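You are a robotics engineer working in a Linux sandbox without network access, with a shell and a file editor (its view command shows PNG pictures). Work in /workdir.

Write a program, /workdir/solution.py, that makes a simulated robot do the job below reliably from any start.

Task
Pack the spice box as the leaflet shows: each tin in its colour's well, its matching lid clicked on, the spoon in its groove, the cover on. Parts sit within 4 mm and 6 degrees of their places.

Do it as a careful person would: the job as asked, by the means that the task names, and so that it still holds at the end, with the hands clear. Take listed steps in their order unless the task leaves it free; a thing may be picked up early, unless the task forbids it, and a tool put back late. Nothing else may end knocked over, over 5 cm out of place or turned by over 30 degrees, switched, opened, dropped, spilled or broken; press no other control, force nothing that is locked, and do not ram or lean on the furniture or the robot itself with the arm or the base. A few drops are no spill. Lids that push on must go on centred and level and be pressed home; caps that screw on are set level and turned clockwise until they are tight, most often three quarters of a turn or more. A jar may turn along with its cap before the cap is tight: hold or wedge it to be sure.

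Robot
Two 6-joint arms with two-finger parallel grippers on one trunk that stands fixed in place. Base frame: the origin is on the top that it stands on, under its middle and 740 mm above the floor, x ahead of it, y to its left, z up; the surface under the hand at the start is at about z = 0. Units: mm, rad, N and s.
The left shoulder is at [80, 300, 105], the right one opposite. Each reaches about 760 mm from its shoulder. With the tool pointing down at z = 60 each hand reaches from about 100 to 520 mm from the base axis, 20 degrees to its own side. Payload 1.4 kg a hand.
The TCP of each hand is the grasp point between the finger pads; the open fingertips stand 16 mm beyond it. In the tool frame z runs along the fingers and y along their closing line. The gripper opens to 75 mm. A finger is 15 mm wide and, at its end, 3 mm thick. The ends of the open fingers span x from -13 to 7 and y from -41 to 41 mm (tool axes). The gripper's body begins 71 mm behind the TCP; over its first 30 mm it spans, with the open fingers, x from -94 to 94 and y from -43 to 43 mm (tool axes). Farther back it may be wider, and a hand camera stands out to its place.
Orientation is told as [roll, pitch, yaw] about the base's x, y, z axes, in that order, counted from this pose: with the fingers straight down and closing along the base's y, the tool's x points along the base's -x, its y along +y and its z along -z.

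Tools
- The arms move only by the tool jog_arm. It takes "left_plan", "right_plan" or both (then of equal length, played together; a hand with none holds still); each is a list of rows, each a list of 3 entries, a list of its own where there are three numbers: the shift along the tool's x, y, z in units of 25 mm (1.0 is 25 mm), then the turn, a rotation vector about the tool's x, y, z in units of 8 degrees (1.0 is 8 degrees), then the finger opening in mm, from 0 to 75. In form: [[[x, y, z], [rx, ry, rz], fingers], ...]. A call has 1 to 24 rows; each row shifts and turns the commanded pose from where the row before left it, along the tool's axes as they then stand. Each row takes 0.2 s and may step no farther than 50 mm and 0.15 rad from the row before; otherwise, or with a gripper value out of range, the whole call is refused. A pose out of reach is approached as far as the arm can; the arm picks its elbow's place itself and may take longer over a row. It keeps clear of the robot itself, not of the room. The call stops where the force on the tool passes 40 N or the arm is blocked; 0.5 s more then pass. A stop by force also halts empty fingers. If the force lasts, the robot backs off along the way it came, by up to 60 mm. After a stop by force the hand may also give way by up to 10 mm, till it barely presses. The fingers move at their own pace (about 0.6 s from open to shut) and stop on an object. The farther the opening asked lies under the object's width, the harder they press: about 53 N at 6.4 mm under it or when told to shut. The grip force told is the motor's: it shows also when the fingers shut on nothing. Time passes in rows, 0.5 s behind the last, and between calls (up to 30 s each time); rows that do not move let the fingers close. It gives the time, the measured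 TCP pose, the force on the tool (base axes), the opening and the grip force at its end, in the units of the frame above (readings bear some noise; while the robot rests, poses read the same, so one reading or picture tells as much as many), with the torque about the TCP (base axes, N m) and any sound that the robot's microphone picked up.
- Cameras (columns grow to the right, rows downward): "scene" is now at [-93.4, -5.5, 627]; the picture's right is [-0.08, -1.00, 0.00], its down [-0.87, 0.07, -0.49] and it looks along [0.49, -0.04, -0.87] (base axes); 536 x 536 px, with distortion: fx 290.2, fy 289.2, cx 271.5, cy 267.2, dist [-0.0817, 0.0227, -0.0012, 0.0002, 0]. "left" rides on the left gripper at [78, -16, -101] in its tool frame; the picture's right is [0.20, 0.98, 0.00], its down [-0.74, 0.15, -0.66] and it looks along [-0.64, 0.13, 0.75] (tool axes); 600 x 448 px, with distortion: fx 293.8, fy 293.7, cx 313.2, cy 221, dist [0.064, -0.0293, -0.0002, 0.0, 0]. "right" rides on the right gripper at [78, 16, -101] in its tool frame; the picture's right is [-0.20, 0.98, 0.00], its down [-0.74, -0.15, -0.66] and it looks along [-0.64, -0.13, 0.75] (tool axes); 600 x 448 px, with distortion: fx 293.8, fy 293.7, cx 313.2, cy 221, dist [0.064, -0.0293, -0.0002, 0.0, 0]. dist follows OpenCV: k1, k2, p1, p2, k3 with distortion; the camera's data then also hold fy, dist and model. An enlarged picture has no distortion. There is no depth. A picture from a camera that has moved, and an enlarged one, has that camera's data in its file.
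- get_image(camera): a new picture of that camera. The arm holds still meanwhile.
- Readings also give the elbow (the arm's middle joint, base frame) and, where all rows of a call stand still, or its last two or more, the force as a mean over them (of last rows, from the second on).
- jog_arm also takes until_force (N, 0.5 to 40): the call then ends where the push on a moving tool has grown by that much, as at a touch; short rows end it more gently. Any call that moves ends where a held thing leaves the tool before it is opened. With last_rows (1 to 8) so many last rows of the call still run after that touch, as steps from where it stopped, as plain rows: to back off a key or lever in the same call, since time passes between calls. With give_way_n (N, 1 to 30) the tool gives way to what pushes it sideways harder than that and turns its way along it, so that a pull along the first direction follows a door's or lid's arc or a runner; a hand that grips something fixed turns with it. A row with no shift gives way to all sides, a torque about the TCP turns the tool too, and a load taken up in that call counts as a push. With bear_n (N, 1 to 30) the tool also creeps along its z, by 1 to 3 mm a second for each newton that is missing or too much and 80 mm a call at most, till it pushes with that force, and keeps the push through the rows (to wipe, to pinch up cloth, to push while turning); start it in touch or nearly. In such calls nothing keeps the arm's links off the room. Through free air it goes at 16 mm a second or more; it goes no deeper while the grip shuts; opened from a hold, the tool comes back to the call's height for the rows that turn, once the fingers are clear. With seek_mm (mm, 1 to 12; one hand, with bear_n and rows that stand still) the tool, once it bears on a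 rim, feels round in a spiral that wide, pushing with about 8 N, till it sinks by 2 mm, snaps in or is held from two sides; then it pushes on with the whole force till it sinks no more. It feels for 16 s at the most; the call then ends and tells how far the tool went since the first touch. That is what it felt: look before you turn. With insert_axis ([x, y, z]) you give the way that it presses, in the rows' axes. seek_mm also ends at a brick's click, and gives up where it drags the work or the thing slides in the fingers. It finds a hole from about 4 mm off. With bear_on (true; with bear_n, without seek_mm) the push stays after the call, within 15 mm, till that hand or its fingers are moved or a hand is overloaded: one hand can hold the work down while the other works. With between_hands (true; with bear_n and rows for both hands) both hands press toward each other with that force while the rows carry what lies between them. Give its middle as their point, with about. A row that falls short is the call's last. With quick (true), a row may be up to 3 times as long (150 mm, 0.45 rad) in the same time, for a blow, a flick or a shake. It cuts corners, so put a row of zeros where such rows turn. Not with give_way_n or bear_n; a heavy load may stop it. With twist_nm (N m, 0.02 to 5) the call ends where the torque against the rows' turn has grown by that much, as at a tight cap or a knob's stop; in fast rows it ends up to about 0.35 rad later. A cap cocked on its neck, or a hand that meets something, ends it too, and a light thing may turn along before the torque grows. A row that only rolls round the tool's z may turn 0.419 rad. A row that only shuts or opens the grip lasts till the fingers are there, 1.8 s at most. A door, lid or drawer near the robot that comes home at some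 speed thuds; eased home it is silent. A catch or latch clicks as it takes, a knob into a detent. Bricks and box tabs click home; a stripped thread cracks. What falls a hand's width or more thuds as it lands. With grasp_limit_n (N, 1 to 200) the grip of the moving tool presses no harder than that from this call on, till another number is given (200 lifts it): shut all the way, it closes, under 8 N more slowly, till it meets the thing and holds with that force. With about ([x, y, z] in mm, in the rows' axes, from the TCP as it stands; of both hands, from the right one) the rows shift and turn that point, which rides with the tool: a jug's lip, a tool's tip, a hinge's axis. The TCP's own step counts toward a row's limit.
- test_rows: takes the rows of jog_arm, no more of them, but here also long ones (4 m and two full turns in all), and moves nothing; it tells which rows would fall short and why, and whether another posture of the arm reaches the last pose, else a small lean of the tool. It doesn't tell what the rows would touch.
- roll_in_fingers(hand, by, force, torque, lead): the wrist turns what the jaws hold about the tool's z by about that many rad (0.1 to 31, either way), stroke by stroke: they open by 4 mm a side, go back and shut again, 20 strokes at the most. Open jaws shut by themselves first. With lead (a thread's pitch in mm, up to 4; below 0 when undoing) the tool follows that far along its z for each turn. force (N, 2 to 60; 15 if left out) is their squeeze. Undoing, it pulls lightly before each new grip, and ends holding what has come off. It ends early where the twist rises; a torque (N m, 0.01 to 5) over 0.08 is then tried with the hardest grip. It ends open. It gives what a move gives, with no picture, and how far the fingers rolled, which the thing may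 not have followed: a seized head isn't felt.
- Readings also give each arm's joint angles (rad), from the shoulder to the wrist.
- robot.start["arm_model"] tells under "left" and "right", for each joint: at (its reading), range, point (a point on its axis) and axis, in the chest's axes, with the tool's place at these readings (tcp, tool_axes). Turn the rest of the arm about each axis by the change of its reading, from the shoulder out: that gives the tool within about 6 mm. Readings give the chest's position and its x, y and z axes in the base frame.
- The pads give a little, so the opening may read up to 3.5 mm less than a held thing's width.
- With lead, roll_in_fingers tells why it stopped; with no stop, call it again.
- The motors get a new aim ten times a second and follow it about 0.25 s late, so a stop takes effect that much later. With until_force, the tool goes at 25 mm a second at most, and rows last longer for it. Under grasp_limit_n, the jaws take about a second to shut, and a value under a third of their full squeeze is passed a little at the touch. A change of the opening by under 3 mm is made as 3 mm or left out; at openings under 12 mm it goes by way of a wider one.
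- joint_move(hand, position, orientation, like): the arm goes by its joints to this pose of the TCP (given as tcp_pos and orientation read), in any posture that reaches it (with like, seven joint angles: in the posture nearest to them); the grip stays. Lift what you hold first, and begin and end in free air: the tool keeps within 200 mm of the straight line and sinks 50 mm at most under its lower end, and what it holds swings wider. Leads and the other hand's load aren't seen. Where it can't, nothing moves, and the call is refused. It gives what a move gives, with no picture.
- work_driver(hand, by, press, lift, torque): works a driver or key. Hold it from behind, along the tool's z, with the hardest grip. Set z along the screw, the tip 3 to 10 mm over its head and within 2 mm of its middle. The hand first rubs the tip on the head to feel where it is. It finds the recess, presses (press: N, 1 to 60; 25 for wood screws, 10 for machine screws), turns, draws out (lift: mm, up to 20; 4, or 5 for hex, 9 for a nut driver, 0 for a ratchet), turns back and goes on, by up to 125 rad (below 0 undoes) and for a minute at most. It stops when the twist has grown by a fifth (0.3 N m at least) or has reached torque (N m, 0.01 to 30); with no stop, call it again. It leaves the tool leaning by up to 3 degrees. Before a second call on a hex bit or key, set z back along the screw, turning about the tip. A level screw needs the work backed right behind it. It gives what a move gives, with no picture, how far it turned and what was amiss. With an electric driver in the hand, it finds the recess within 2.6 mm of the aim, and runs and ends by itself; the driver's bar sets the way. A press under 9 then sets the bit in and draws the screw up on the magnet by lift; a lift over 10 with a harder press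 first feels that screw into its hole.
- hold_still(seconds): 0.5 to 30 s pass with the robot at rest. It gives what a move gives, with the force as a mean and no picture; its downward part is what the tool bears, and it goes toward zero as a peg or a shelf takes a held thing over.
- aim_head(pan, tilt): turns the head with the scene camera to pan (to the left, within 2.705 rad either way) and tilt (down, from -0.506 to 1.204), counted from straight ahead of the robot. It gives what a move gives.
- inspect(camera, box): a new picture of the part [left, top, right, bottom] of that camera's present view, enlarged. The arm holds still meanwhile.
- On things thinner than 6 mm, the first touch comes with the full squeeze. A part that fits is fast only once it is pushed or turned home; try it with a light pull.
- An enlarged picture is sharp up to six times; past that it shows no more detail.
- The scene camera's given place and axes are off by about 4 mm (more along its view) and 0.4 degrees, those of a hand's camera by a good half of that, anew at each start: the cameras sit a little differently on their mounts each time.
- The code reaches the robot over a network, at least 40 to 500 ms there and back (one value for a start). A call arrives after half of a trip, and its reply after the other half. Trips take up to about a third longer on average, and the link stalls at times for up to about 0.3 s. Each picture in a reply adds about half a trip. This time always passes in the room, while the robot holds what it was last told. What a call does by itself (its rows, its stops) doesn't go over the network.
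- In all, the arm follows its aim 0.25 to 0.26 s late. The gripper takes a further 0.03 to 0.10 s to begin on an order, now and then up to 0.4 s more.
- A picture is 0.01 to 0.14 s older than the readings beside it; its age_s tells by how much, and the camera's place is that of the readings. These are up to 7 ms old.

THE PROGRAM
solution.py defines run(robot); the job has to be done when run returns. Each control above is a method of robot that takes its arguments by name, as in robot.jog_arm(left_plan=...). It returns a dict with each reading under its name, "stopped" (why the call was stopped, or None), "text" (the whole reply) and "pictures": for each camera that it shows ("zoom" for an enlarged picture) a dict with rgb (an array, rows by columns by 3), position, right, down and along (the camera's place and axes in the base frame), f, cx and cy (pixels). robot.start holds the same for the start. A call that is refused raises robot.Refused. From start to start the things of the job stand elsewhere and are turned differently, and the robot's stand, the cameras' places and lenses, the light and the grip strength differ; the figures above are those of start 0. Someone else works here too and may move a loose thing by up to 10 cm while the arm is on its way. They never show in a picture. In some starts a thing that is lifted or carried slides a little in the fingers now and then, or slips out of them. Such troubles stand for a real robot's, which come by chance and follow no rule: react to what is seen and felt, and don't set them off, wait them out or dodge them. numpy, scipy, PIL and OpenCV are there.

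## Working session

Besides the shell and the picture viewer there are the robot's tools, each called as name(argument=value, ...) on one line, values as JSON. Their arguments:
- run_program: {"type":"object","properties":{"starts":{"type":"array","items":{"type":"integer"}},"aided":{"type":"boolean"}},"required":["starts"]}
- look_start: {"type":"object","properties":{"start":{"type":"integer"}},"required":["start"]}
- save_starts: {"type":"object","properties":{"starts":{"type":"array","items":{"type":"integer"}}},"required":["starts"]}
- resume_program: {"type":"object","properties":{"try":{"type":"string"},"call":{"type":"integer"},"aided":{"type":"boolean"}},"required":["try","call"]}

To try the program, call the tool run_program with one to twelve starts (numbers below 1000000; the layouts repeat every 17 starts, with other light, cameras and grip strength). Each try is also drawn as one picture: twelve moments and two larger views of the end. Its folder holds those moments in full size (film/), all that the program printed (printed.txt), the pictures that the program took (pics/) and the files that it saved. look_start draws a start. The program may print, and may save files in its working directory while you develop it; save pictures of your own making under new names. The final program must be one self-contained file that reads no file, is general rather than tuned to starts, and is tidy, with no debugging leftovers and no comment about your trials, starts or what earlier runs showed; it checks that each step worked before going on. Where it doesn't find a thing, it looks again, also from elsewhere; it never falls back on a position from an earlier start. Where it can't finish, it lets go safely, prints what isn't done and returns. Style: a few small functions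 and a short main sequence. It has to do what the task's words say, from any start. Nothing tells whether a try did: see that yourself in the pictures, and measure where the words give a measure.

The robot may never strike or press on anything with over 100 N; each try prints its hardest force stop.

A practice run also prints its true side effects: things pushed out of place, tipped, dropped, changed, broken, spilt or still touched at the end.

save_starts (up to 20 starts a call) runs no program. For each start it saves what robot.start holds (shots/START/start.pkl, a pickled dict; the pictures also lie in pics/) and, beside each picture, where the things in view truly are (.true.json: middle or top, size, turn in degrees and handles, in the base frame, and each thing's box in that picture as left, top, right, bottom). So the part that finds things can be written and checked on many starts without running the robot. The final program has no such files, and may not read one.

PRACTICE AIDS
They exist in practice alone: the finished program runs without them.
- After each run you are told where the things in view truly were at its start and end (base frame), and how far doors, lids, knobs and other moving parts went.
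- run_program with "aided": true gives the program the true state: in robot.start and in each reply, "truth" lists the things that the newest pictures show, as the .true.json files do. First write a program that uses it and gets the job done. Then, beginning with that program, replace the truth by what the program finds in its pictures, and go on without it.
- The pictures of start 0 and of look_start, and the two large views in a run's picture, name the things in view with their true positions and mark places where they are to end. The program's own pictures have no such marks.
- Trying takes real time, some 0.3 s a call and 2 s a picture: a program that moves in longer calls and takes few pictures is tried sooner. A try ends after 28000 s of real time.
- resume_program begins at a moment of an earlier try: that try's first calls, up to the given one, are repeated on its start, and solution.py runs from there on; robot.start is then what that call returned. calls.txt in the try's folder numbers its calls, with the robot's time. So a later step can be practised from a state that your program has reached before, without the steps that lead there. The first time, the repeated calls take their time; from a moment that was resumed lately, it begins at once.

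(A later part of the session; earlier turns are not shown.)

View /workdir/tmp/tumbled.png

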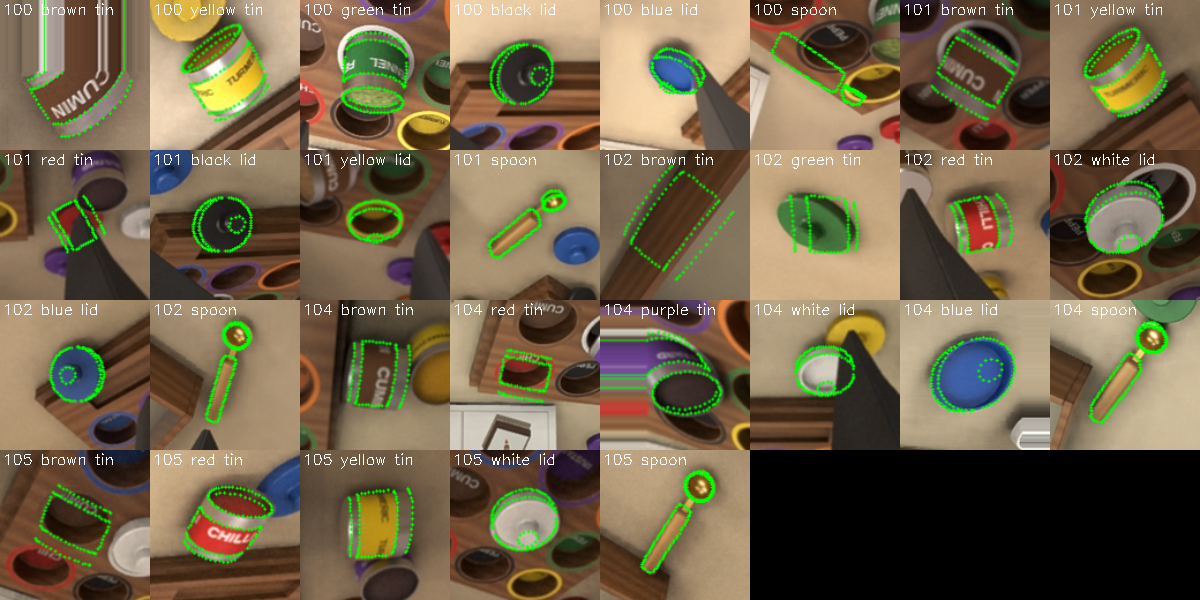

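```bash
cd /workdir && ls && wc -l src/* src_v5/* && cat dev/build.sh
```

```text
__pycache__
dev
pics
runs
shots
solution.py
src
src_v1
src_v2
src_v3
src_v4
src_v5
start0
tmp
   145 src/p1_base.py
   225 src/p2_models.py
   209 src/p3_vision.py
   209 src/p4_arm.py
   384 src/p5_task.py
   133 src_v5/p1_base.py
   218 src_v5/p2_models.py
   196 src_v5/p3_vision.py
   209 src_v5/p4_arm.py
   374 src_v5/p5_task.py
  2302 total
#!/bin/bash
# build.sh [experiment.py]  -> solution.py with the development wrappers;  build.sh final -> the plain program
cd /workdir
if [ "$1" = final ]; then python -c "import sys;sys.path.insert(0,'dev');import replay;open('solution.py','w').write(replay.source())"
else python -c "import sys;sys.path.insert(0,'dev');import replay;open('solution.py','w').write(replay.source())"; cat $1 dev/tail.py >> solution.py </dev/null; fi
python -m py_compile solution.py && wc -l solution.py
```

```bash
cd /workdir && cat src/p1* src/p2*
```

```text
"""Pack the spice box: tins, lids, spoon and cover, in the leaflet's order.

Lengths are in mm and poses are 4 x 4 matrices in the base frame. The hand cameras find each
thing by fitting a model of it, and the box itself serves to calibrate both arms.
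"""
from collections import namedtuple
from contextlib import suppress
from functools import partial
from itertools import islice, product

import cv2
import numpy as np
from numpy.linalg import inv, norm
from scipy.ndimage import maximum_filter1d, minimum_filter1d
from scipy.optimize import least_squares
from scipy.spatial.transform import Rotation

UP = np.array([0.0, 0.0, 1.0])
FINGERS_DOWN = np.diag([-1.0, 1.0, -1.0])


class Trouble(Exception):
    """A step did not work."""


# ---------------------------------------------------------------- geometry

def turn(vector):
    return cv2.Rodrigues(np.asarray(vector, float))[0]


def frame(position=(0, 0, 0), rotation=np.eye(3)):
    pose = np.eye(4)
    pose[:3, :3], pose[:3, 3] = rotation, position
    return pose


def position(pose):
    return pose[:3, 3]


def upright(position, yaw=0.0):
    return frame(position, turn(UP * yaw))


def carry(pose, points):
    return np.asarray(points, float) @ pose[:3, :3].T + pose[:3, 3]


def gap(a, b):
    """The shift and the rotation vector that lead from pose a to pose b."""
    return np.r_[b[:3, 3] - a[:3, 3], Rotation.from_matrix(b[:3, :3] @ a[:3, :3].T).as_rotvec()]


def nudge(pose, step):
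    return frame(pose[:3, 3] + step[:3], turn(step[3:]) @ pose[:3, :3])


def nudges(steps):
    """The poses that rows of shift and rotation vector stand for."""
    poses = np.tile(np.eye(4), (len(steps), 1, 1))
    poses[:, :3, :3], poses[:, :3, 3] = Rotation.from_rotvec(steps[:, 3:]).as_matrix(), steps[:, :3]
    return poses


def tipped(point, yaw, roll):
    """A roll and then a yaw about a point; angles in degrees."""
    return frame(point, Rotation.from_euler("xz", [roll, yaw], degrees=True).as_matrix()) @ frame(-point)


def between(a, b, stride, angle):
    """Poses from just after a up to b, at most stride and angle apart."""
    way = gap(a, b)
    count = int(max(norm(way[:3]) / stride, norm(way[3:]) / angle)) + 1
    return [nudge(a, way * k / count) for k in range(1, count + 1)]


def raised(pose, height):
    return frame(UP * height) @ pose


def level(pose):
    return upright(position(pose), heading(pose[:3, 0]))


def heading(vector):
    return np.arctan2(vector[1], vector[0])


def unit(vectors):
    return vectors / (norm(vectors, axis=-1, keepdims=True) + 1e-9)


def arc(radius, z, count, start=0, end=360, centre=(0, 0)):
    """Rows of point and tangent along a level circle, from one angle in degrees to the other."""
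    angle = np.radians(start + (end - start) * (np.arange(count) + 0.5) / count)
    outward = np.c_[np.cos(angle), np.sin(angle), 0 * angle]
    return np.c_[radius * outward + [*centre, z], np.sign(end - start) * np.cross(UP, outward)]


def line(a, b, count):
    """Rows of point and tangent along a straight line."""
    span = np.subtract(b, a)
    return np.c_[a + np.outer((np.arange(count) + 0.5) / count, span), np.tile(unit(span), (count, 1))]


def loop(corners, spacing):
    """Rows of point and tangent round a polygon."""
    sides = zip(corners, np.roll(corners, -1, axis=0))
    return np.vstack([line(a, b, int(norm(b - a) / spacing) + 1) for a, b in sides])


def rectangle(x, y, z, spacing, centre=0):
    return loop(np.array([(centre - x, -y, z), (centre + x, -y, z), (centre + x, y, z), (centre - x, y, z)], float), spacing)


def silhouette(points, eye, spacing):
    """The outline of a convex solid as seen from eye."""
    ahead = unit(points.mean(0) - eye)
    right = unit(np.cross(ahead, [0.001, 0, 1]))
    local = (points - eye) @ np.transpose([right, np.cross(right, ahead), ahead])
    corners = cv2.convexHull(np.float32(local[:, :2] / np.maximum(local[:, 2:], 5)), returnPoints=False)
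    return loop(points[corners.ravel()], spacing)


def block(xs, ys, zs):
    return np.array([(x, y, z) for x in xs for y in ys for z in zs], float)


def lathe(*rings, centre=(0, 0)):
    """Points on a round solid, given as (radius, z) pairs."""
    return np.vstack([arc(radius, z, 32, centre=centre)[:, :3] for radius, z in rings])


def hand_pose(position, yaw, lean, roll=0):
    """A tool pose with the fingers leaning toward yaw; angles in degrees."""
    rotation = Rotation.from_euler("xyz", [roll, -lean, yaw], degrees=True).as_matrix()
    return frame(position, rotation @ FINGERS_DOWN)


def hand_angles(pose):
    """The yaw, lean and roll of a tool pose, in degrees."""
    return Rotation.from_matrix(pose[:3, :3] @ FINGERS_DOWN).as_euler("xyz", degrees=True)[::-1] * [1, -1, 1]


# ---------------------------------------------------------------- the things

# Paints are multiples of the table's colour. For each set: faces that look up, walls, the spice.
SETS = {
    "red": ((1.0, 0.35, 0.38), (0.62, 0.22, 0.21), (0.62, 0.25, 0.25)),
    "black": ((0.34, 0.35, 0.4), (0.22, 0.21, 0.2), (0.22, 0.22, 0.25)),
    "yellow": ((1.2, 1.12, 0.5), (0.86, 0.78, 0.3), (0.82, 0.66, 0.25)),
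    "brown": ((0.7, 0.54, 0.48), (0.48, 0.36, 0.3), (0.43, 0.37, 0.31)),
    "white": ((1.45, 1.57, 1.85), (0.75, 0.78, 0.87), (1.05, 1.14, 1.33)),
    "green": ((0.37, 0.72, 0.47), (0.3, 0.53, 0.37), (0.56, 0.7, 0.48)),
    "blue": ((0.37, 0.59, 1.22), (0.26, 0.42, 0.8), (0.66, 0.68, 0.71)),
    "purple": ((0.58, 0.42, 1.05), (0.38, 0.27, 0.6), (0.29, 0.25, 0.3)),
    "orange": ((1.2, 0.68, 0.33), (0.66, 0.41, 0.21), (0.64, 0.38, 0.25)),
}
PAINT = {"table": (1, 1, 1), "wood": (0.81, 0.63, 0.56), "finger": (0.3, 0.33, 0.38),
         "brass": (1.0, 0.83, 0.45), "handle": (0.98, 0.83, 0.63), "frame": (0.62, 0.47, 0.39)}
PAINT.update({colour + part: paint for colour in SETS for part, paint in zip(("", " wall", " spice"), SETS[colour])})

# The leaflet fills the box row by row, from the back.
ROWS = (("red", "black", "yellow"), ("brown", "white", "green"), ("blue", "purple", "orange"))
WELLS = {colour: (77 - 60 * i, 60 * j - 60) for i, row in enumerate(ROWS) for j, colour in enumerate(row)}


def sides(radius, low, high, count):
    """The outline of an upright cylinder's wall, seen from -x."""
    x, y = -0.14 * radius, 0.99 * radius
    return np.r_[line((x, -y, low), (x, -y, high), count), line((x, y, high), (x, y, low), count)]


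def moved(model, pose):
    return {paint: np.c_[carry(pose, edges[:, :3]), edges[:, 3:] @ pose[:3, :3].T] for paint, edges in model.items()}


class Thing:
    """Anything on the table. Its model(eye) maps each paint to edges that have this paint on their left."""

    shape = ()  # upright blocks: half length, half width, corner radius, height
    middle = 0  # the height of its middle
    turns = [(0, 0)]  # the yaws and rolls, in degrees, at which it looks different as it stands
    tumbles = []  # and as it may lie after a fall
    spins = [0]  # the turns at which it may be set down
    yaws = range(0, 360, 10)  # the sides from which it can be taken
    twists = [(0, 0)]  # how far askew, in yaw and roll, the fingers may close on it
    leans = (20, 15, 25, 10, 30, 5)  # the hand's leans that let its camera guide it into its seat
    doubt = 0.35  # a lower score is no sighting
    zoom = 2  # how far a close picture of it may be enlarged
    weight = 0.3  # N
    pushes = (6,)  # the forces, in N, with which it is pressed home
    slack = 12  # how far the fingers open to let it go
    play = 5  # how far from its seat it may seem to be

    def __init__(self, name, mark=None, seat=None):
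        self.name, self.mark, self.seat = name, mark, seat  # seat is its place in the box
        self.pose, self.packed, self.dropped = None, False, False

    @property
    def handle(self):
        """The level pose of the point at which the fingers take it."""
        return upright(carry(self.pose, UP * self.pinch), heading(self.pose[:3, 0]))

    def solids(self, pose):
        ring = arc(1, 0, 16)[:, :3]
        return [carry(pose, np.vstack([ring * radius + np.sign(ring) * [x - radius, y - radius, 0] + UP * z for z in (0, height)]))
                for x, y, radius, height in self.shape]

    def opaque(self, pose):
        return self.solids(pose)

    def distance(self, points):
        local, nearest = carry(inv(self.pose), points), np.inf
        for x, y, radius, height in self.shape:
            beyond = abs(local[..., :2]) - [x - radius, y - radius]
            aside = norm(np.maximum(beyond, 0), axis=-1) + np.minimum(beyond.max(-1), 0) - radius
            nearest = np.minimum(nearest, np.maximum(aside, local[..., 2] - height))
        return nearest

    def grasps(self, lean):
        """Pairs of a hand pose in its frame, and of its pose in the hand once the fingers have shut."""
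        pinched, tips = frame(UP * self.pinch), frame(-UP * FINGER[0][0])
        for yaw in self.yaws:
            hand = hand_pose((0, 0, 0), yaw, lean) @ tips
            for twist in self.twists:
                askew = Rotation.from_euler("zx", twist, degrees=True).as_matrix()
                yield pinched @ frame(rotation=askew) @ hand, inv(pinched @ hand)


class Post(Thing):
    """A part of the robot that stands on the table."""

    def __init__(self, position, radius, height):
        super().__init__("robot")
        self.pose, self.shape = upright(position * [1, 1, 0]), [(radius, radius, radius, height)]


class Leaflet(Thing):
    """The leaflet leans back on its stand, before the wall. Its origin is its lower left corner."""

    slope, span = np.array([0.47, 0, 0.88]), np.array([0, -422, 0])

    def model(self, eye):
        edge = 160 * self.slope
        return {"white": np.r_[line(edge, (0, 0, 0), 16), line((0, 0, 0), self.span, 24), line(self.span, self.span + edge, 16)]}

    def distance(self, points):
        x, y, z = np.moveaxis(carry(inv(self.pose), points), -1, 0)
        board = np.max([z * self.slope[0] - x * self.slope[2], y, self.span[1] - y], axis=0)
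        return np.minimum(board, 200 - x) - 8


class Tin(Thing):
    shape, spins, marks = [(22, 22, 22, 40)], range(0, 360, 10), arc(22, 11, 5, 130, 230)[:, :3]
    middle, tumbles = 20, list(product(range(0, 360, 20), (25, 50, 75, 90)))
    pinch, opening, width, depth, doubt = 30, 64, 42.5, 20, 0.22

    def __init__(self, colour):
        super().__init__(colour + " tin", colour + " wall", upright((*WELLS[colour], 8)))
        self.colour = colour

    def model(self, eye):
        model = {self.name: arc(22, 40, 16, 105, 255)}
        if eye[2] > 55:
            model = {self.colour + " spice": arc(21, 40, 48), self.name: arc(21, 35.1, 12, -60, 60)}
        if self.packed:
            model |= {self.mark: np.r_[arc(22.1, 30.8, 24, 255, 105), sides(22.1, 22, 30, 4)], "steel": sides(22, 32, 40, 4)}
        else:
            label = np.r_[arc(22.1, 7, 20, 105, 255), arc(22.1, 30.8, 20, 255, 105), sides(22.1, 9, 29, 8)]
            model |= {self.mark: label, "steel": arc(22, 1.4, 16, 115, 245)}
        return moved(model, upright((0, 0, 0), heading(-eye)))


class Lid(Thing):
    shape, spins, marks = [(25, 25, 25, 10), (9, 9, 9, 24)], range(0, 360, 10), arc(15, 10, 5)[:, :3]
    middle, tumbles = 8, list(product(range(0, 360, 30), (20, 45)))
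    pinch, opening, width, depth, pushes = 17, 40, 14, 7, (10, 18, 24, 29, 33, 36)

    def __init__(self, colour):
        super().__init__(colour + " lid", colour, upright((*WELLS[colour], 41)))
        self.colour = colour

    def model(self, eye):
        model = {self.colour + " wall": np.r_[arc(25, -0.5, 32, 100, 260), sides(25, 1, 8, 3)], self.mark: arc(24.5, 9.3, 32, -90, 90),
                 self.name: np.r_[arc(25, 8.6, 20, 110, 250), arc(7.1, 24, 12)]}
        return moved(model, upright((0, 0, 0), heading(-eye)))


class Spoon(Thing):
    shape, turns, yaws, leans = [(51, 9, 9, 19)], list(product(range(0, 360, 6), [0])), [0], (35, 40, 45)
    middle, tumbles = 9, list(product(range(0, 360, 8), (-90, 90)))
    twists = [(yaw, roll) for yaw in range(-30, 31, 10) for roll in range(-30, 31, 10)]
    marks = [(0, 0, 17)]
    pinch, opening, width, depth, pushes, slack, play = 13.5, 34, 11, 8, (), 6, 2.8

    def __init__(self):
        super().__init__("spoon", "handle", upright((-92, 0, 20), -np.pi / 2))

    def model(self, eye):
        handle = block((-12.8, 47.8), (-2.8, 2.8), (3.2, 15.8))[:, None] + 3.2 * unit(block(*[(-1, 0, 1)] * 3))
        bowl = lathe((11, 10.8), (9.5, 3.7), (5, 0), centre=(-40, 0))
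        return {"handle": silhouette(handle.reshape(-1, 3), eye, 3), "brass": silhouette(bowl, eye, 2),
                "rims": np.vstack([arc(radius, 10.8, 30, centre=(-40, 0)) for radius in (10, 11)])}


class Cover(Thing):
    shape, turns, leans = [(121, 104, 2, 55), (13, 13, 13, 80)], list(product(range(0, 180, 3), [0])), (20, 25, 15)
    middle, spins, marks = 28, [0, 180], [(0, 0, 80)]
    pinch, opening, width, depth, doubt, zoom, weight = 64, 50, 23, 13, 0.28, 1, 4.2

    def __init__(self):
        super().__init__("cover", "brass", upright((0, 0, 15)))

    def opaque(self, pose):
        """The knob and the four walls; the top is glass."""
        walls = [block((x * 115, x * 121), (-104, 104), (0, 55)) for x in (-1, 1)] + [block((-121, 121), (y * 98, y * 104), (0, 55)) for y in (-1, 1)]
        return [carry(pose, solid) for solid in (*walls, lathe((13, 52), (13, 80)))]

    def model(self, eye):
        facing = np.degrees(heading(eye))
        knob = np.r_[silhouette(lathe((12.5, 74), (12.5, 77.3), (10.9, 80)), eye, 3), arc(12.9, 55, 24, facing - 110, facing + 110)]
        return {"frame": silhouette(block((-121, 121), (-104, 104), (0, 55)), eye, 10), "wood": rectangle(115, -98, 55, 10), "brass": knob}


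class Box(Thing):
    shape = [(121, 104, 2, 28)]

    def __init__(self):
        super().__init__("box")
        self.contents = []

    def model(self, eye):
        """The rims of the block, the groove and the wells, as far as the contents leave them in sight."""
        model = {colour: arc(27.8, 28, 36, centre=well) for colour, well in WELLS.items() if colour != "brown"}
        model["rims"] = np.vstack([rectangle(113.6, 96.7, 28, 6), rectangle(13, 57.5, 28, 5, -92)]
                                  + [arc(22.8, 28, 18, centre=well) for well in WELLS.values()])
        for part in self.contents:
            for paint, edges in model.items():
                rays = edges[:, None, :3] + unit(eye - edges[:, None, :3]) * np.arange(2, 70, 5)[:, None]
                model[paint] = edges[part.distance(carry(self.pose, rays)).min(1) > 0]
        return {paint: edges for paint, edges in model.items() if len(edges)}

    def patches(self):
        """Points at which each well's colour shows from afar. Brown does not show on the wood."""
        lidded = [part.colour for part in self.contents if isinstance(part, Lid)]
        return {colour: arc(*((20, 51) if colour in lidded else (26, 28)), 9, centre=well)
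                for colour, well in WELLS.items() if colour != "brown"}


FINGER = ((13, -9, 1.6), (-13, -28, 6.3), (-48, -49, 20.5), (-75, -94, 25))  # z, far edge's x, thickness


def finger_model(opening):
    edges = []
    for side in (-1, 1):
        outer = [(7.8, side * (opening / 2 + thickness), z) for z, _, thickness in FINGER[2::-1]]
        inner = [(far, side * opening / 2, z) for z, far, _ in FINGER[:3]]
        edges += [line(*pair[::side], 10) for corners in (outer, inner) for pair in zip(corners, corners[1:])]
    return {"finger": np.vstack(edges)}


def finger_solids(opening):
    """Corner points of convex pieces that cover the fingers and the gripper's body."""
    solids = [[(x, y, z) for x in (-94, 12) for y in (-65, 65) for z in (-62, -85)]]
    for side in (-1, 1):
        slices = [[(x, side * (opening / 2 + y), z) for x in (8, far) for y in (0, thickness)] for z, far, thickness in FINGER]
        solids += [a + b for a, b in zip(slices, slices[1:])]
    return np.array(solids, float)
```

```bash
cd /workdir && cat src/p3* src/p4*
```

```text
# ---------------------------------------------------------------- seeing

TONES = np.float32([[0.33, 1.5, -0.75], [0.33, -1.5, -0.75], [0.33, 0, 1.5]])  # to brightness and two hues


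def sample(image, uv):
    flat = np.float32(uv).reshape(-1, 2)
    values = cv2.remap(image, np.resize(flat, (len(flat) // 500 + 1, 500, 2)), None, cv2.INTER_LINEAR)
    return values.reshape(-1, *image.shape[2:])[:len(flat)].reshape(*uv.shape[:-1], *image.shape[2:])


def exposure(colour):
    """The brightness of the table, judged from all pixels with its hue or that of the wood."""
    levels = []
    for paint in (PAINT["table"], PAINT["wood"]):
        ratio = colour[::4, ::4].reshape(-1, 3) / paint
        levels += list(ratio.mean(1)[ratio.std(1) < 0.05 * ratio.mean(1)])
    return np.median(levels) if levels else 1.0


class View:
    """A picture with its camera's pose; clear tells which pixels nothing is known to hide."""

    def __init__(self, picture, pose, balance):
        self.pose, self.focal, self.centre = pose, picture["f"], np.array([picture["cx"], picture["cy"]])
        colour = cv2.GaussianBlur(np.float32(picture["rgb"] / balance), (0, 0), 0.7)
        self.colour = colour / np.float32(exposure(colour[:len(colour) // 2]))
        self.tone = np.log(self.colour + 0.15) @ TONES
        self.clear = np.ones(colour.shape[:2], np.float32)
        self.maps = {}

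    def project(self, points):
        local = (points - self.pose[:3, 3]) @ self.pose[:3, :3]
        return local[..., :2] / np.maximum(local[..., 2:], 5) * self.focal + self.centre

    def hide(self, solids, margin=3):
        for points in solids:
            depth = (points - self.pose[:3, 3]) @ self.pose[:3, 2] - 5
            ahead, behind = np.flatnonzero(depth > 0), np.flatnonzero(depth <= 0)
            cuts = [(points[a] * depth[b] - points[b] * depth[a]) / (depth[b] - depth[a]) for a in ahead for b in behind]
            if len(ahead):
                hull = cv2.convexHull(np.int32(self.project(np.array([*points[ahead], *cuts]))))
                cv2.fillConvexPoly(self.clear, hull, 0)
                cv2.polylines(self.clear, [hull], True, 0, 2 * margin)

    def unlikeness(self, name):
        """How far each pixel is from a paint in any likely shade; 1 is barely alike."""
        if name not in self.maps:
            paint = np.float32(PAINT[name])
            shade = np.clip(self.colour @ paint / (paint @ paint), 0.55, 1.5)
            self.maps[name] = norm(self.colour - shade[..., None] * paint, axis=2) / (0.06 + 0.4 * paint.std())
        return self.maps[name]

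    def likeness(self, name, uv):
        return np.exp(-sample(self.unlikeness(name), uv) ** 2)

    def outline(self, edges, poses):
        """The edges' pixels at these poses, and the unit steps from there into their paint."""
        rotations, origins = np.swapaxes(poses[..., :3, :3], -1, -2), poses[..., None, :3, 3]
        points = edges[:, :3] @ rotations + origins
        uv = self.project(points)
        along = unit(self.project(points + edges[:, 3:] @ rotations) - uv)
        return uv, along[..., ::-1] * [1, -1]


def contrast(view, model, poses, width):
    """For each pose, how well the paints show inside the model's edges and not outside."""
    total, count = 0, 0
    for paint in PAINT.keys() & model:
        edges = model[paint]
        uv, inward = view.outline(edges, poses)
        step = inward * (width * view.focal / norm(poses[:, :3, 3] - view.pose[:3, 3], axis=1))[:, None, None]
        seen = sample(view.clear, uv + step) * sample(view.clear, uv - step)
        total += ((view.likeness(paint, uv + step) - view.likeness(paint, uv - step)) * seen).sum(1)
        count += (seen.sum(1) + len(edges)) / 2
    return total / count


def trace(view, paint, uv, inward, steps):
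    """How much each step inward from each pixel looks like an edge of this paint, and whether it is unhidden."""
    across, along = inward[:, None], inward[:, None, ::-1] * [2, -2]
    probes = uv[:, None] + steps[:, None] * across
    change = sum(sample(view.tone, probes + k * along + across) - sample(view.tone, probes + k * along - across) for k in (-1, 0, 1))
    power = (change ** 2).sum(2)
    merit = (power >= maximum_filter1d(power, 7)) * power / (power + 0.06)
    if paint in PAINT:
        merit *= 0.6 + 0.4 * (view.likeness(paint, probes + 3 * across) - view.likeness(paint, probes - 3 * across))
    else:
        merit *= 0.6
    seen = minimum_filter1d(sample(view.clear, probes), 7) > 0.99
    return np.stack([merit * seen, seen])


Fit = namedtuple("Fit", "pose share count")
Find = namedtuple("Find", "thing score pose")


def fit(view, model, pose, spread):
    """Move a model onto its edges. spread holds the likely errors of pose, in mm and degrees about
    its own axes. Tells the share of the unhidden edge points that agree, and their count."""
    scale, state, random = np.r_[spread[:3], np.radians(spread[3:])], np.zeros(6), np.random.default_rng(0)
    edges, paints = np.vstack(list(model.values())), np.repeat(list(model), [len(part) for part in model.values()])

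    def placed(state):
        return pose @ frame(state[:3] * scale[:3], turn(state[3:] * scale[3:]))

    for pixels in (12, 4, 1.5):
        uv, inward = view.outline(edges, placed(state))
        slopes = np.transpose([((view.outline(edges, placed(state + step))[0] - uv) * inward).sum(1) for step in np.eye(6) / 100]) * 100
        steps = np.arange(-3 * pixels - 3, 3 * pixels + 3.1, 0.5)
        merit, seen = np.concatenate([trace(view, paint, uv[paints == paint], inward[paints == paint], steps) for paint in model], axis=1)
        shown = seen[:, len(steps) // 2] > 0
        if shown.sum() < 6:
            return Fit(pose, 0, 0)
        merit, slopes, shifts = merit[shown], slopes[shown], np.zeros((1, 6))
        for width in (pixels, pixels / 2, pixels / 4):
            blur = max(width / 4, 0.8)
            nearness = np.max([np.roll(merit, k, 1) * np.exp(-(k / blur) ** 2 / 8) for k in range(-int(5 * blur), int(5 * blur) + 1)], axis=0)
            spreading = np.linalg.cholesky(inv(slopes.T @ slopes / len(slopes) / width ** 2 * 2 + np.eye(6) / 2))
            shifts = np.r_[shifts, shifts[random.integers(len(shifts), size=1500)] + random.normal(size=(1500, 6)) @ spreading.T]
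            columns = np.clip(np.rint((shifts @ slopes.T - steps[0]) * 2).astype(int), 0, len(steps) - 1)
            scores = nearness[np.arange(len(slopes)), columns].sum(1) - 0.5 * ((state + shifts) ** 2).sum(1)
            shifts = shifts[np.argsort(-scores)[:30]]
        state = state + shifts[0]
    shift = shifts[0]
    state = state - shift
    for _ in range(6):
        pull = merit * np.exp(-(steps - (slopes @ shift)[:, None]) ** 2 / 2)
        weighted = slopes.T / (pull.sum(1) + 0.2) * 2
        shift = np.linalg.solve(weighted * pull.sum(1) @ slopes + np.eye(6), weighted @ (pull @ steps) - state)
    count = int((pull.max(1) > 0.15).sum())
    return Fit(placed(state + shift), count / len(pull), count)


def refit(view, thing, pose, spread):
    """Fit a thing near a pose; if it matches badly there, try a little to each side too."""
    def attempt(start):
        return fit(view, thing.model(carry(inv(start), position(view.pose))), start, spread)

    found = attempt(pose)
    if 0 < found.share < 0.6:
        found = max([found] + [attempt(pose @ frame(shift)) for shift in arc(1.8 * spread[0], 0, 6)[:, :3]], key=lambda one: one.count)
    return found


def showing(view, thing, pose):
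    """How well the picture shows the thing at this pose, from 0 to 1."""
    return contrast(view, thing.model(carry(inv(pose), view.pose[:3, 3])), pose[None], 2.5)[0]


def glimpse(view, thing, typical, poses, width):
    """The same, but roughly and for many poses at which it looks as at a typical one."""
    model = thing.model(carry(inv(typical), position(view.pose)))
    return contrast(view, {paint: edges[::2] for paint, edges in model.items()}, poses, width)


def find_box(view, box, guess, spread=(50, 50, 12, 3, 3, 12)):
    """Search at random round the guess for poses that bring each well near its colour, then fit."""
    random = np.random.default_rng(0)
    scale, steps = np.r_[spread[:3], np.radians(spread[3:])], np.zeros((1, 6))
    rings = [(cv2.distanceTransform(np.uint8((view.unlikeness(paint) > 1) | (view.clear == 0)), cv2.DIST_L2, 3), patch)
             for paint, patch in box.patches().items()]
    for pixels in (20, 10, 5, 3, 2):
        steps = steps[random.integers(len(steps), size=2000)] + random.normal(size=(2000, 6)) * scale
        poses = guess @ nudges(steps)
        nearness = sum(sample(np.exp(-away / pixels), view.outline(ring, poses)[0]).sum(1) for away, ring in rings)
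        order = np.argsort(-nearness)
        steps, scale = steps[order[:20]], np.minimum(scale, np.array([0.5, 0.5, 0.4, 0.002, 0.002, 0.004]) * pixels)
    return refit(view, box, poses[order[0]], (6, 6, 6, 2, 2, 2))


def find_leaflet(views, leaflet, spots):
    """The pose, on or near one of these spots, at which all pictures together show the leaflet best."""
    poses = np.array([upright(spot) for spot in spots])
    for width, steps in ((10, block(*[range(-12, 13, 3)] * 2, np.arange(-0.08, 0.09, 0.02))), (4, np.zeros((1, 3)))):
        best = poses[np.argmax(sum(contrast(view, leaflet.model(None), poses, width) for view in views))]
        poses = np.array([best @ upright((x, y, 0), yaw) for x, y, yaw in steps])
    return best


def find(view, thing, spots, turns):
    """The thing's best fit among these spots to stand on and these turns."""
    spots = spots[norm(spots - position(view.pose), axis=1) < 420]
    facing = nudges(np.c_[spots, np.outer(heading((spots - position(view.pose)).T), UP)])
    marks = view.project(thing.marks @ np.swapaxes(facing[:, :3, :3], 1, 2) + spots[:, None])
    facing = facing[(view.likeness(thing.mark, marks) * sample(view.clear, marks)).mean(1) > 0.2]
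    best = Find(thing, 0, None)
    for angles in turns if len(facing) else ():
        poses = facing @ tipped(UP * thing.middle, *angles)
        scores = glimpse(view, thing, poses[len(poses) // 2], poses, 4)
        if scores.max() > max(best.score, thing.doubt / 2):
            best = Find(thing, scores.max(), poses[scores.argmax()])
    if best.score == 0:
        return best
    found = refit(view, thing, best.pose, (5, 5, 3, 1, 1, 3))
    return Find(thing, showing(view, thing, found.pose) * found.share, found.pose)


def settle(views, thing, pose):
    """Search at random round a pose, at any tilt, for the one that all pictures together show best."""
    random, middle = np.random.default_rng(0), frame(UP * thing.middle)
    point = position(pose @ middle)
    views = [view for view in views if sample(view.clear, view.project(point[None]))[0] and norm(point - position(view.pose)) < 420]
    for size in (8, 6, 4, 3, 2, 1):
        steps = np.r_[np.zeros((1, 6)), random.normal(size=(500, 6)) * size * [1, 1, 1, 0.03, 0.03, 0.01]]
        poses = pose @ middle @ nudges(steps) @ inv(middle)
        scores = sum(glimpse(view, thing, pose, poses, 2 + size / 2) for view in views) / (len(views) + 1)
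        pose = poses[np.argmax(scores)]
    return Find(thing, np.max(scores), pose)
# ---------------------------------------------------------------- the arms

JOINTS = [0, 1, 3, 4, 5, 6]
FRICTION = np.array([4.5, 12, 12, 9, 7, 9]) / 1000  # how far each joint trails its command, rad
STIFFNESS = np.array([80, 85, 75, 9, 10, 10]) * 1000  # N mm per rad


def camera_pose(picture):
    axes = np.transpose([picture["right"], picture["down"], picture["along"]])
    return frame(picture["position"], Rotation.from_matrix(axes).as_matrix())


class Arm:
    """One arm. Its readings are off by a fixed angle in each joint; its methods work in true poses."""

    def __init__(self, robot, side):
        self.robot, self.side = robot, side
        model, chest = robot.start["arm_model"][side], np.array(robot.start["chest position"])
        self.rest, self.limits = np.array(model["at"])[JOINTS], np.array(model["range"])[JOINTS]
        self.points, self.axes = np.array(model["point"])[JOINTS] + chest, unit(np.array(model["axis"])[JOINTS])
        self.tool = frame(model["tcp"] + chest, Rotation.from_matrix(np.transpose(model["tool_axes"])).as_matrix())
        self.offsets, self.balance, self.grip, self.heard = np.zeros(6), None, 75, ""
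        self.load, self.hold = None, None  # what the fingers hold, and its pose in the tool frame
        self.command, self.adrift, self.trail = self.tool, False, 0.75 * np.array([-FRICTION, FRICTION])
        self.note(robot.start)
        self.told_mount = self.mount = inv(self.forward(self.joints)[0]) @ camera_pose(robot.start["pictures"][side])

    def forward(self, joints):
        """The tool's pose at these joint angles, and its Jacobian."""
        pose, points, axes = np.eye(4), [], []
        for point, axis, angle in zip(self.points, self.axes, joints - self.rest):
            points.append(carry(pose, point))
            axes.append(pose[:3, :3] @ axis)
            rotation = turn(axis * angle)
            pose = pose @ frame(point - rotation @ point, rotation)
        pose = pose @ self.tool
        return pose, np.c_[np.cross(axes, pose[:3, 3] - points), axes].T

    def solve(self, pose, joints):
        """The joint angles for a pose, starting from joints, and whether they reach it."""
        weight = np.array([1, 1, 1, 200, 200, 200])
        for _ in range(30):
            now, jacobian = self.forward(joints)
            miss, jacobian = gap(now, pose) * weight, jacobian * weight[:, None]
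            if abs(miss).max() < 0.02:
                break
            step = np.linalg.solve(jacobian.T @ jacobian + 25 * np.eye(6), jacobian.T @ miss)
            joints = np.clip(joints + step * min(1, 0.4 / abs(step).max()), *self.limits.T)
        return joints, abs(miss).max() < 0.5

    def note(self, reply):
        self.reply, self.width = reply, reply[self.side + "_grip_width"]
        self.heard += str(reply.get("heard", ""))
        roll, pitch, yaw = np.degrees(reply[self.side + "_orientation"])
        told = hand_pose(reply[self.side + "_tcp_pos"], yaw, -pitch, roll)
        self.joints = self.solve(told, np.array(reply[self.side + "_joint angles"])[JOINTS])[0]

    @property
    def pose(self):
        return self.forward(self.joints + self.offsets)[0]

    def posture(self, pose):
        """The joint angles for a pose, and whether they reach it with the elbow bent and no joint at its stop."""
        joints, reached = self.solve(pose, np.r_[-heading(pose[:3, 3] - self.points[0]), self.rest[1:]])
        return joints, reached and joints[2] > 0.45 and abs(joints - self.offsets - self.limits.T).min() > 0.03

    def radius(self, pose):
        return norm((position(pose) - self.points[0])[:2])

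    def over(self, pose, height):
        """A pose lifted to at least this height, and drawn toward the shoulder if it is out of reach there."""
        pose = raised(pose, max(0, height - pose[2, 3]))
        while self.radius(pose) > 380 and not self.posture(pose)[1]:
            pose = frame(15 * unit((self.points[0] - position(pose)) * [1, 1, 0])) @ pose
        return pose

    def polar(self, pose):
        """A pose as radius and bearing from the shoulder, height, and the hand's angles against that bearing."""
        bearing = heading(position(pose) - self.points[0])
        return np.r_[self.radius(pose), bearing, pose[2, 3], hand_angles(upright((0, 0, 0), -bearing) @ pose)]

    def swing(self, start, end, reach):
        """Poses that lead in an arc from start to end, with the arm drawn in to this reach on the way."""
        start, end = self.polar(start), self.polar(end)
        way = [start]
        for stop in (np.r_[min(start[0], reach), start[1:]], np.r_[min(end[0], reach), end[1:]], end):
            count = int(np.ceil(norm((stop - way[-1]) * [1, stop[0], 1, 5, 5, 5]) / 38))
            way.extend(np.linspace(way[-1], stop, count + 1)[1:])
        shoulder = self.points[0] * [1, 1, 0]
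        return [upright(shoulder, bearing) @ hand_pose((radius, 0, z), *angles) for radius, bearing, z, *angles in way]

    def outline(self, opening):
        """Points on the fingers, the gripper's body and the camera, in the tool frame."""
        fingers = [loop(solid[[0, 1, 5, 4, 6, 7, 3, 2]], 8)[:, :3] for solid in finger_solids(opening)[1:]]
        camera = self.mount[:3, 3] + block(*[(-16, 16)] * 3)
        return np.vstack([*fingers, finger_solids(opening)[1:].reshape(-1, 3), lathe((45, -71), (45, -110)), camera])

    def rows(self, commands):
        rows, last = [], self.command
        for command in commands:
            for pose in between(last, command, 45, 0.14):
                step, last = gap(np.eye(4), inv(last) @ pose), pose
                rows.append([list(step[:3] / 25), list(np.degrees(step[3:]) / 8), self.grip])
        return rows

    def allows(self, poses):
        """Whether the robot would go through these poses without meeting itself."""
        commands = [self.command] + [self.aim(self.posture(pose)[0] - self.offsets) for pose in poses[-24:]]
        steps = [gap(np.eye(4), inv(a) @ b) for a, b in zip(commands, commands[1:])]
        rows = [[list(step[:3] / 25), list(np.degrees(step[3:]) / 8), self.grip] for step in steps]
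        return "would fall short" not in self.robot.test_rows(**{self.side + "_plan": rows})["text"]

    def send(self, rows):
        """Play rows; tells whether they all ran as given."""
        for first in range(0, len(rows), 24):
            self.note(self.robot.jog_arm(**{self.side + "_plan": rows[first:first + 24]}))
            if self.reply["stopped"] or "out of reach" in self.reply["text"]:
                self.adrift, self.command = True, self.forward(self.joints)[0]
                return False
        return True

    def aim(self, joints, lift=0):
        """The command that makes the soft joints, at these angles, bear the load and lift it with this force."""
        if self.load:
            pose, jacobian = self.forward(joints + self.offsets)
            torques = jacobian.T @ np.r_[UP, np.cross(pose[:3, :3] @ position(self.hold), UP)]
            joints = joints + (self.load.weight + lift) * torques / STIFFNESS
        return self.forward(np.clip(joints, *(self.limits + [0.02, -0.02]).T))[0]

    def follow(self, commands):
        rows, self.command = self.rows(commands), commands[-1]
        return self.send(rows)

    def move(self, *poses, stride=40, touch=False):
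        """Go in straight lines through the poses, leading each joint by what it is known to trail."""
        goal = turned = self.joints
        start, way, commands = self.pose, np.zeros(6), []
        for end in poses:
            for pose in between(start, end, stride, 0.13):
                goal = self.solve(pose, goal + self.offsets)[0] - self.offsets
                way = np.clip(way + (goal - turned) / 0.002, -1, 1)
                lead = ((1 - way) * self.trail[0] + (1 + way) * self.trail[1]) / 2
                turned = goal
                commands.append(self.aim(goal + lead))
            start = end
        done = self.follow(commands)
        if done and not touch and not self.adrift:
            self.trail += 0.5 * (np.array([way == -1, way == 1]) * np.clip(goal - self.joints, -0.01, 0.01))
        self.dbg = way, goal - self.joints, lead
        return done

    def press(self, force):
        """Press the load straight down."""
        command = self.aim(self.joints, -force)
        return self.follow([*between(self.command, command, 8, 0.04), command])

    def fingers(self, opening):
        self.grip = opening
        self.follow([self.command])

    def anchor(self):
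        """After a stop the commanded pose is unknown: set it anew, in free air."""
        if self.adrift:
            angles = np.radians(hand_angles(self.command))[::-1] * [1, -1, 1]
            with suppress(self.robot.Refused):
                self.note(self.robot.joint_move(hand=self.side, position=list(position(self.command)), orientation=list(angles)))
                self.adrift = False

    def look(self, at=None, zoom=1):
        """Take a picture, enlarged round a point if one is given. The first, of the bare table,
        also tells the colour cast and the camera's seat."""
        lens = self.robot.start["pictures"][self.side]
        size = np.array(lens["rgb"].shape[1::-1])
        corner = (0, 0)
        if zoom > 1:
            ray = carry(inv(self.pose @ self.mount), at)
            corner = np.clip(ray[:2] / ray[2] * lens["f"] + [lens["cx"], lens["cy"]] - size / zoom / 2, 0, size - size / zoom)
        box = [int(edge) for edge in (*corner, *(corner + size / zoom))]
        picture = self.robot.inspect(camera=self.side, box=box)["pictures"]["zoom"]
        self.joints = self.solve(camera_pose(picture) @ inv(self.told_mount), self.joints)[0]
        if self.balance is None:
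            self.balance = np.median(picture["rgb"][:150].reshape(-1, 3), axis=0)
            fingers = fit(View(picture, self.mount, self.balance), finger_model(self.width), np.eye(4), (3, 2, 3, 0.2, 0.2, 0.2))
            self.mount = inv(fingers.pose) @ self.mount
        view = View(picture, self.pose @ self.mount, self.balance)
        view.hide(carry(self.pose, finger_solids(self.width)))
        return view


def calibrate(arms, sightings):
    """Set each arm's joint offsets so that all sightings (arm, view, joints, box pose) agree on the box."""
    marks = np.array([(*well, 28) for well in WELLS.values()])
    pixels = [view.project(carry(box, marks)) for _, view, _, box in sightings]
    guess = upright(sightings[0][3][:3, 3] * [1, 1, 0], heading(sightings[0][3][:3, 0]))
    spread = np.r_[np.tile([0.04] * 6 + [0.5] * 3 + [0.003] * 3, 2), 50, 50, 1.5, 0.002, 0.002, 0.2]

    def misses(state):
        errors, rows = (state * spread).reshape(5, 6), [state]
        for (arm, view, joints, _), seen in zip(sightings, pixels):
            k = 2 * arms.index(arm)
            view.pose = arm.forward(joints + errors[k])[0] @ nudge(arm.mount, errors[k + 1])
            rows.append((view.project(carry(nudge(guess, errors[4]), marks)) - seen).ravel() / 0.7)
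        return np.concatenate(rows)

    errors = (least_squares(misses, np.zeros(30), loss="soft_l1").x * spread).reshape(5, 6)
    for k, arm in enumerate(arms):
        arm.offsets, arm.mount = errors[2 * k], nudge(arm.mount, errors[2 * k + 1])
    return nudge(guess, errors[4])
```

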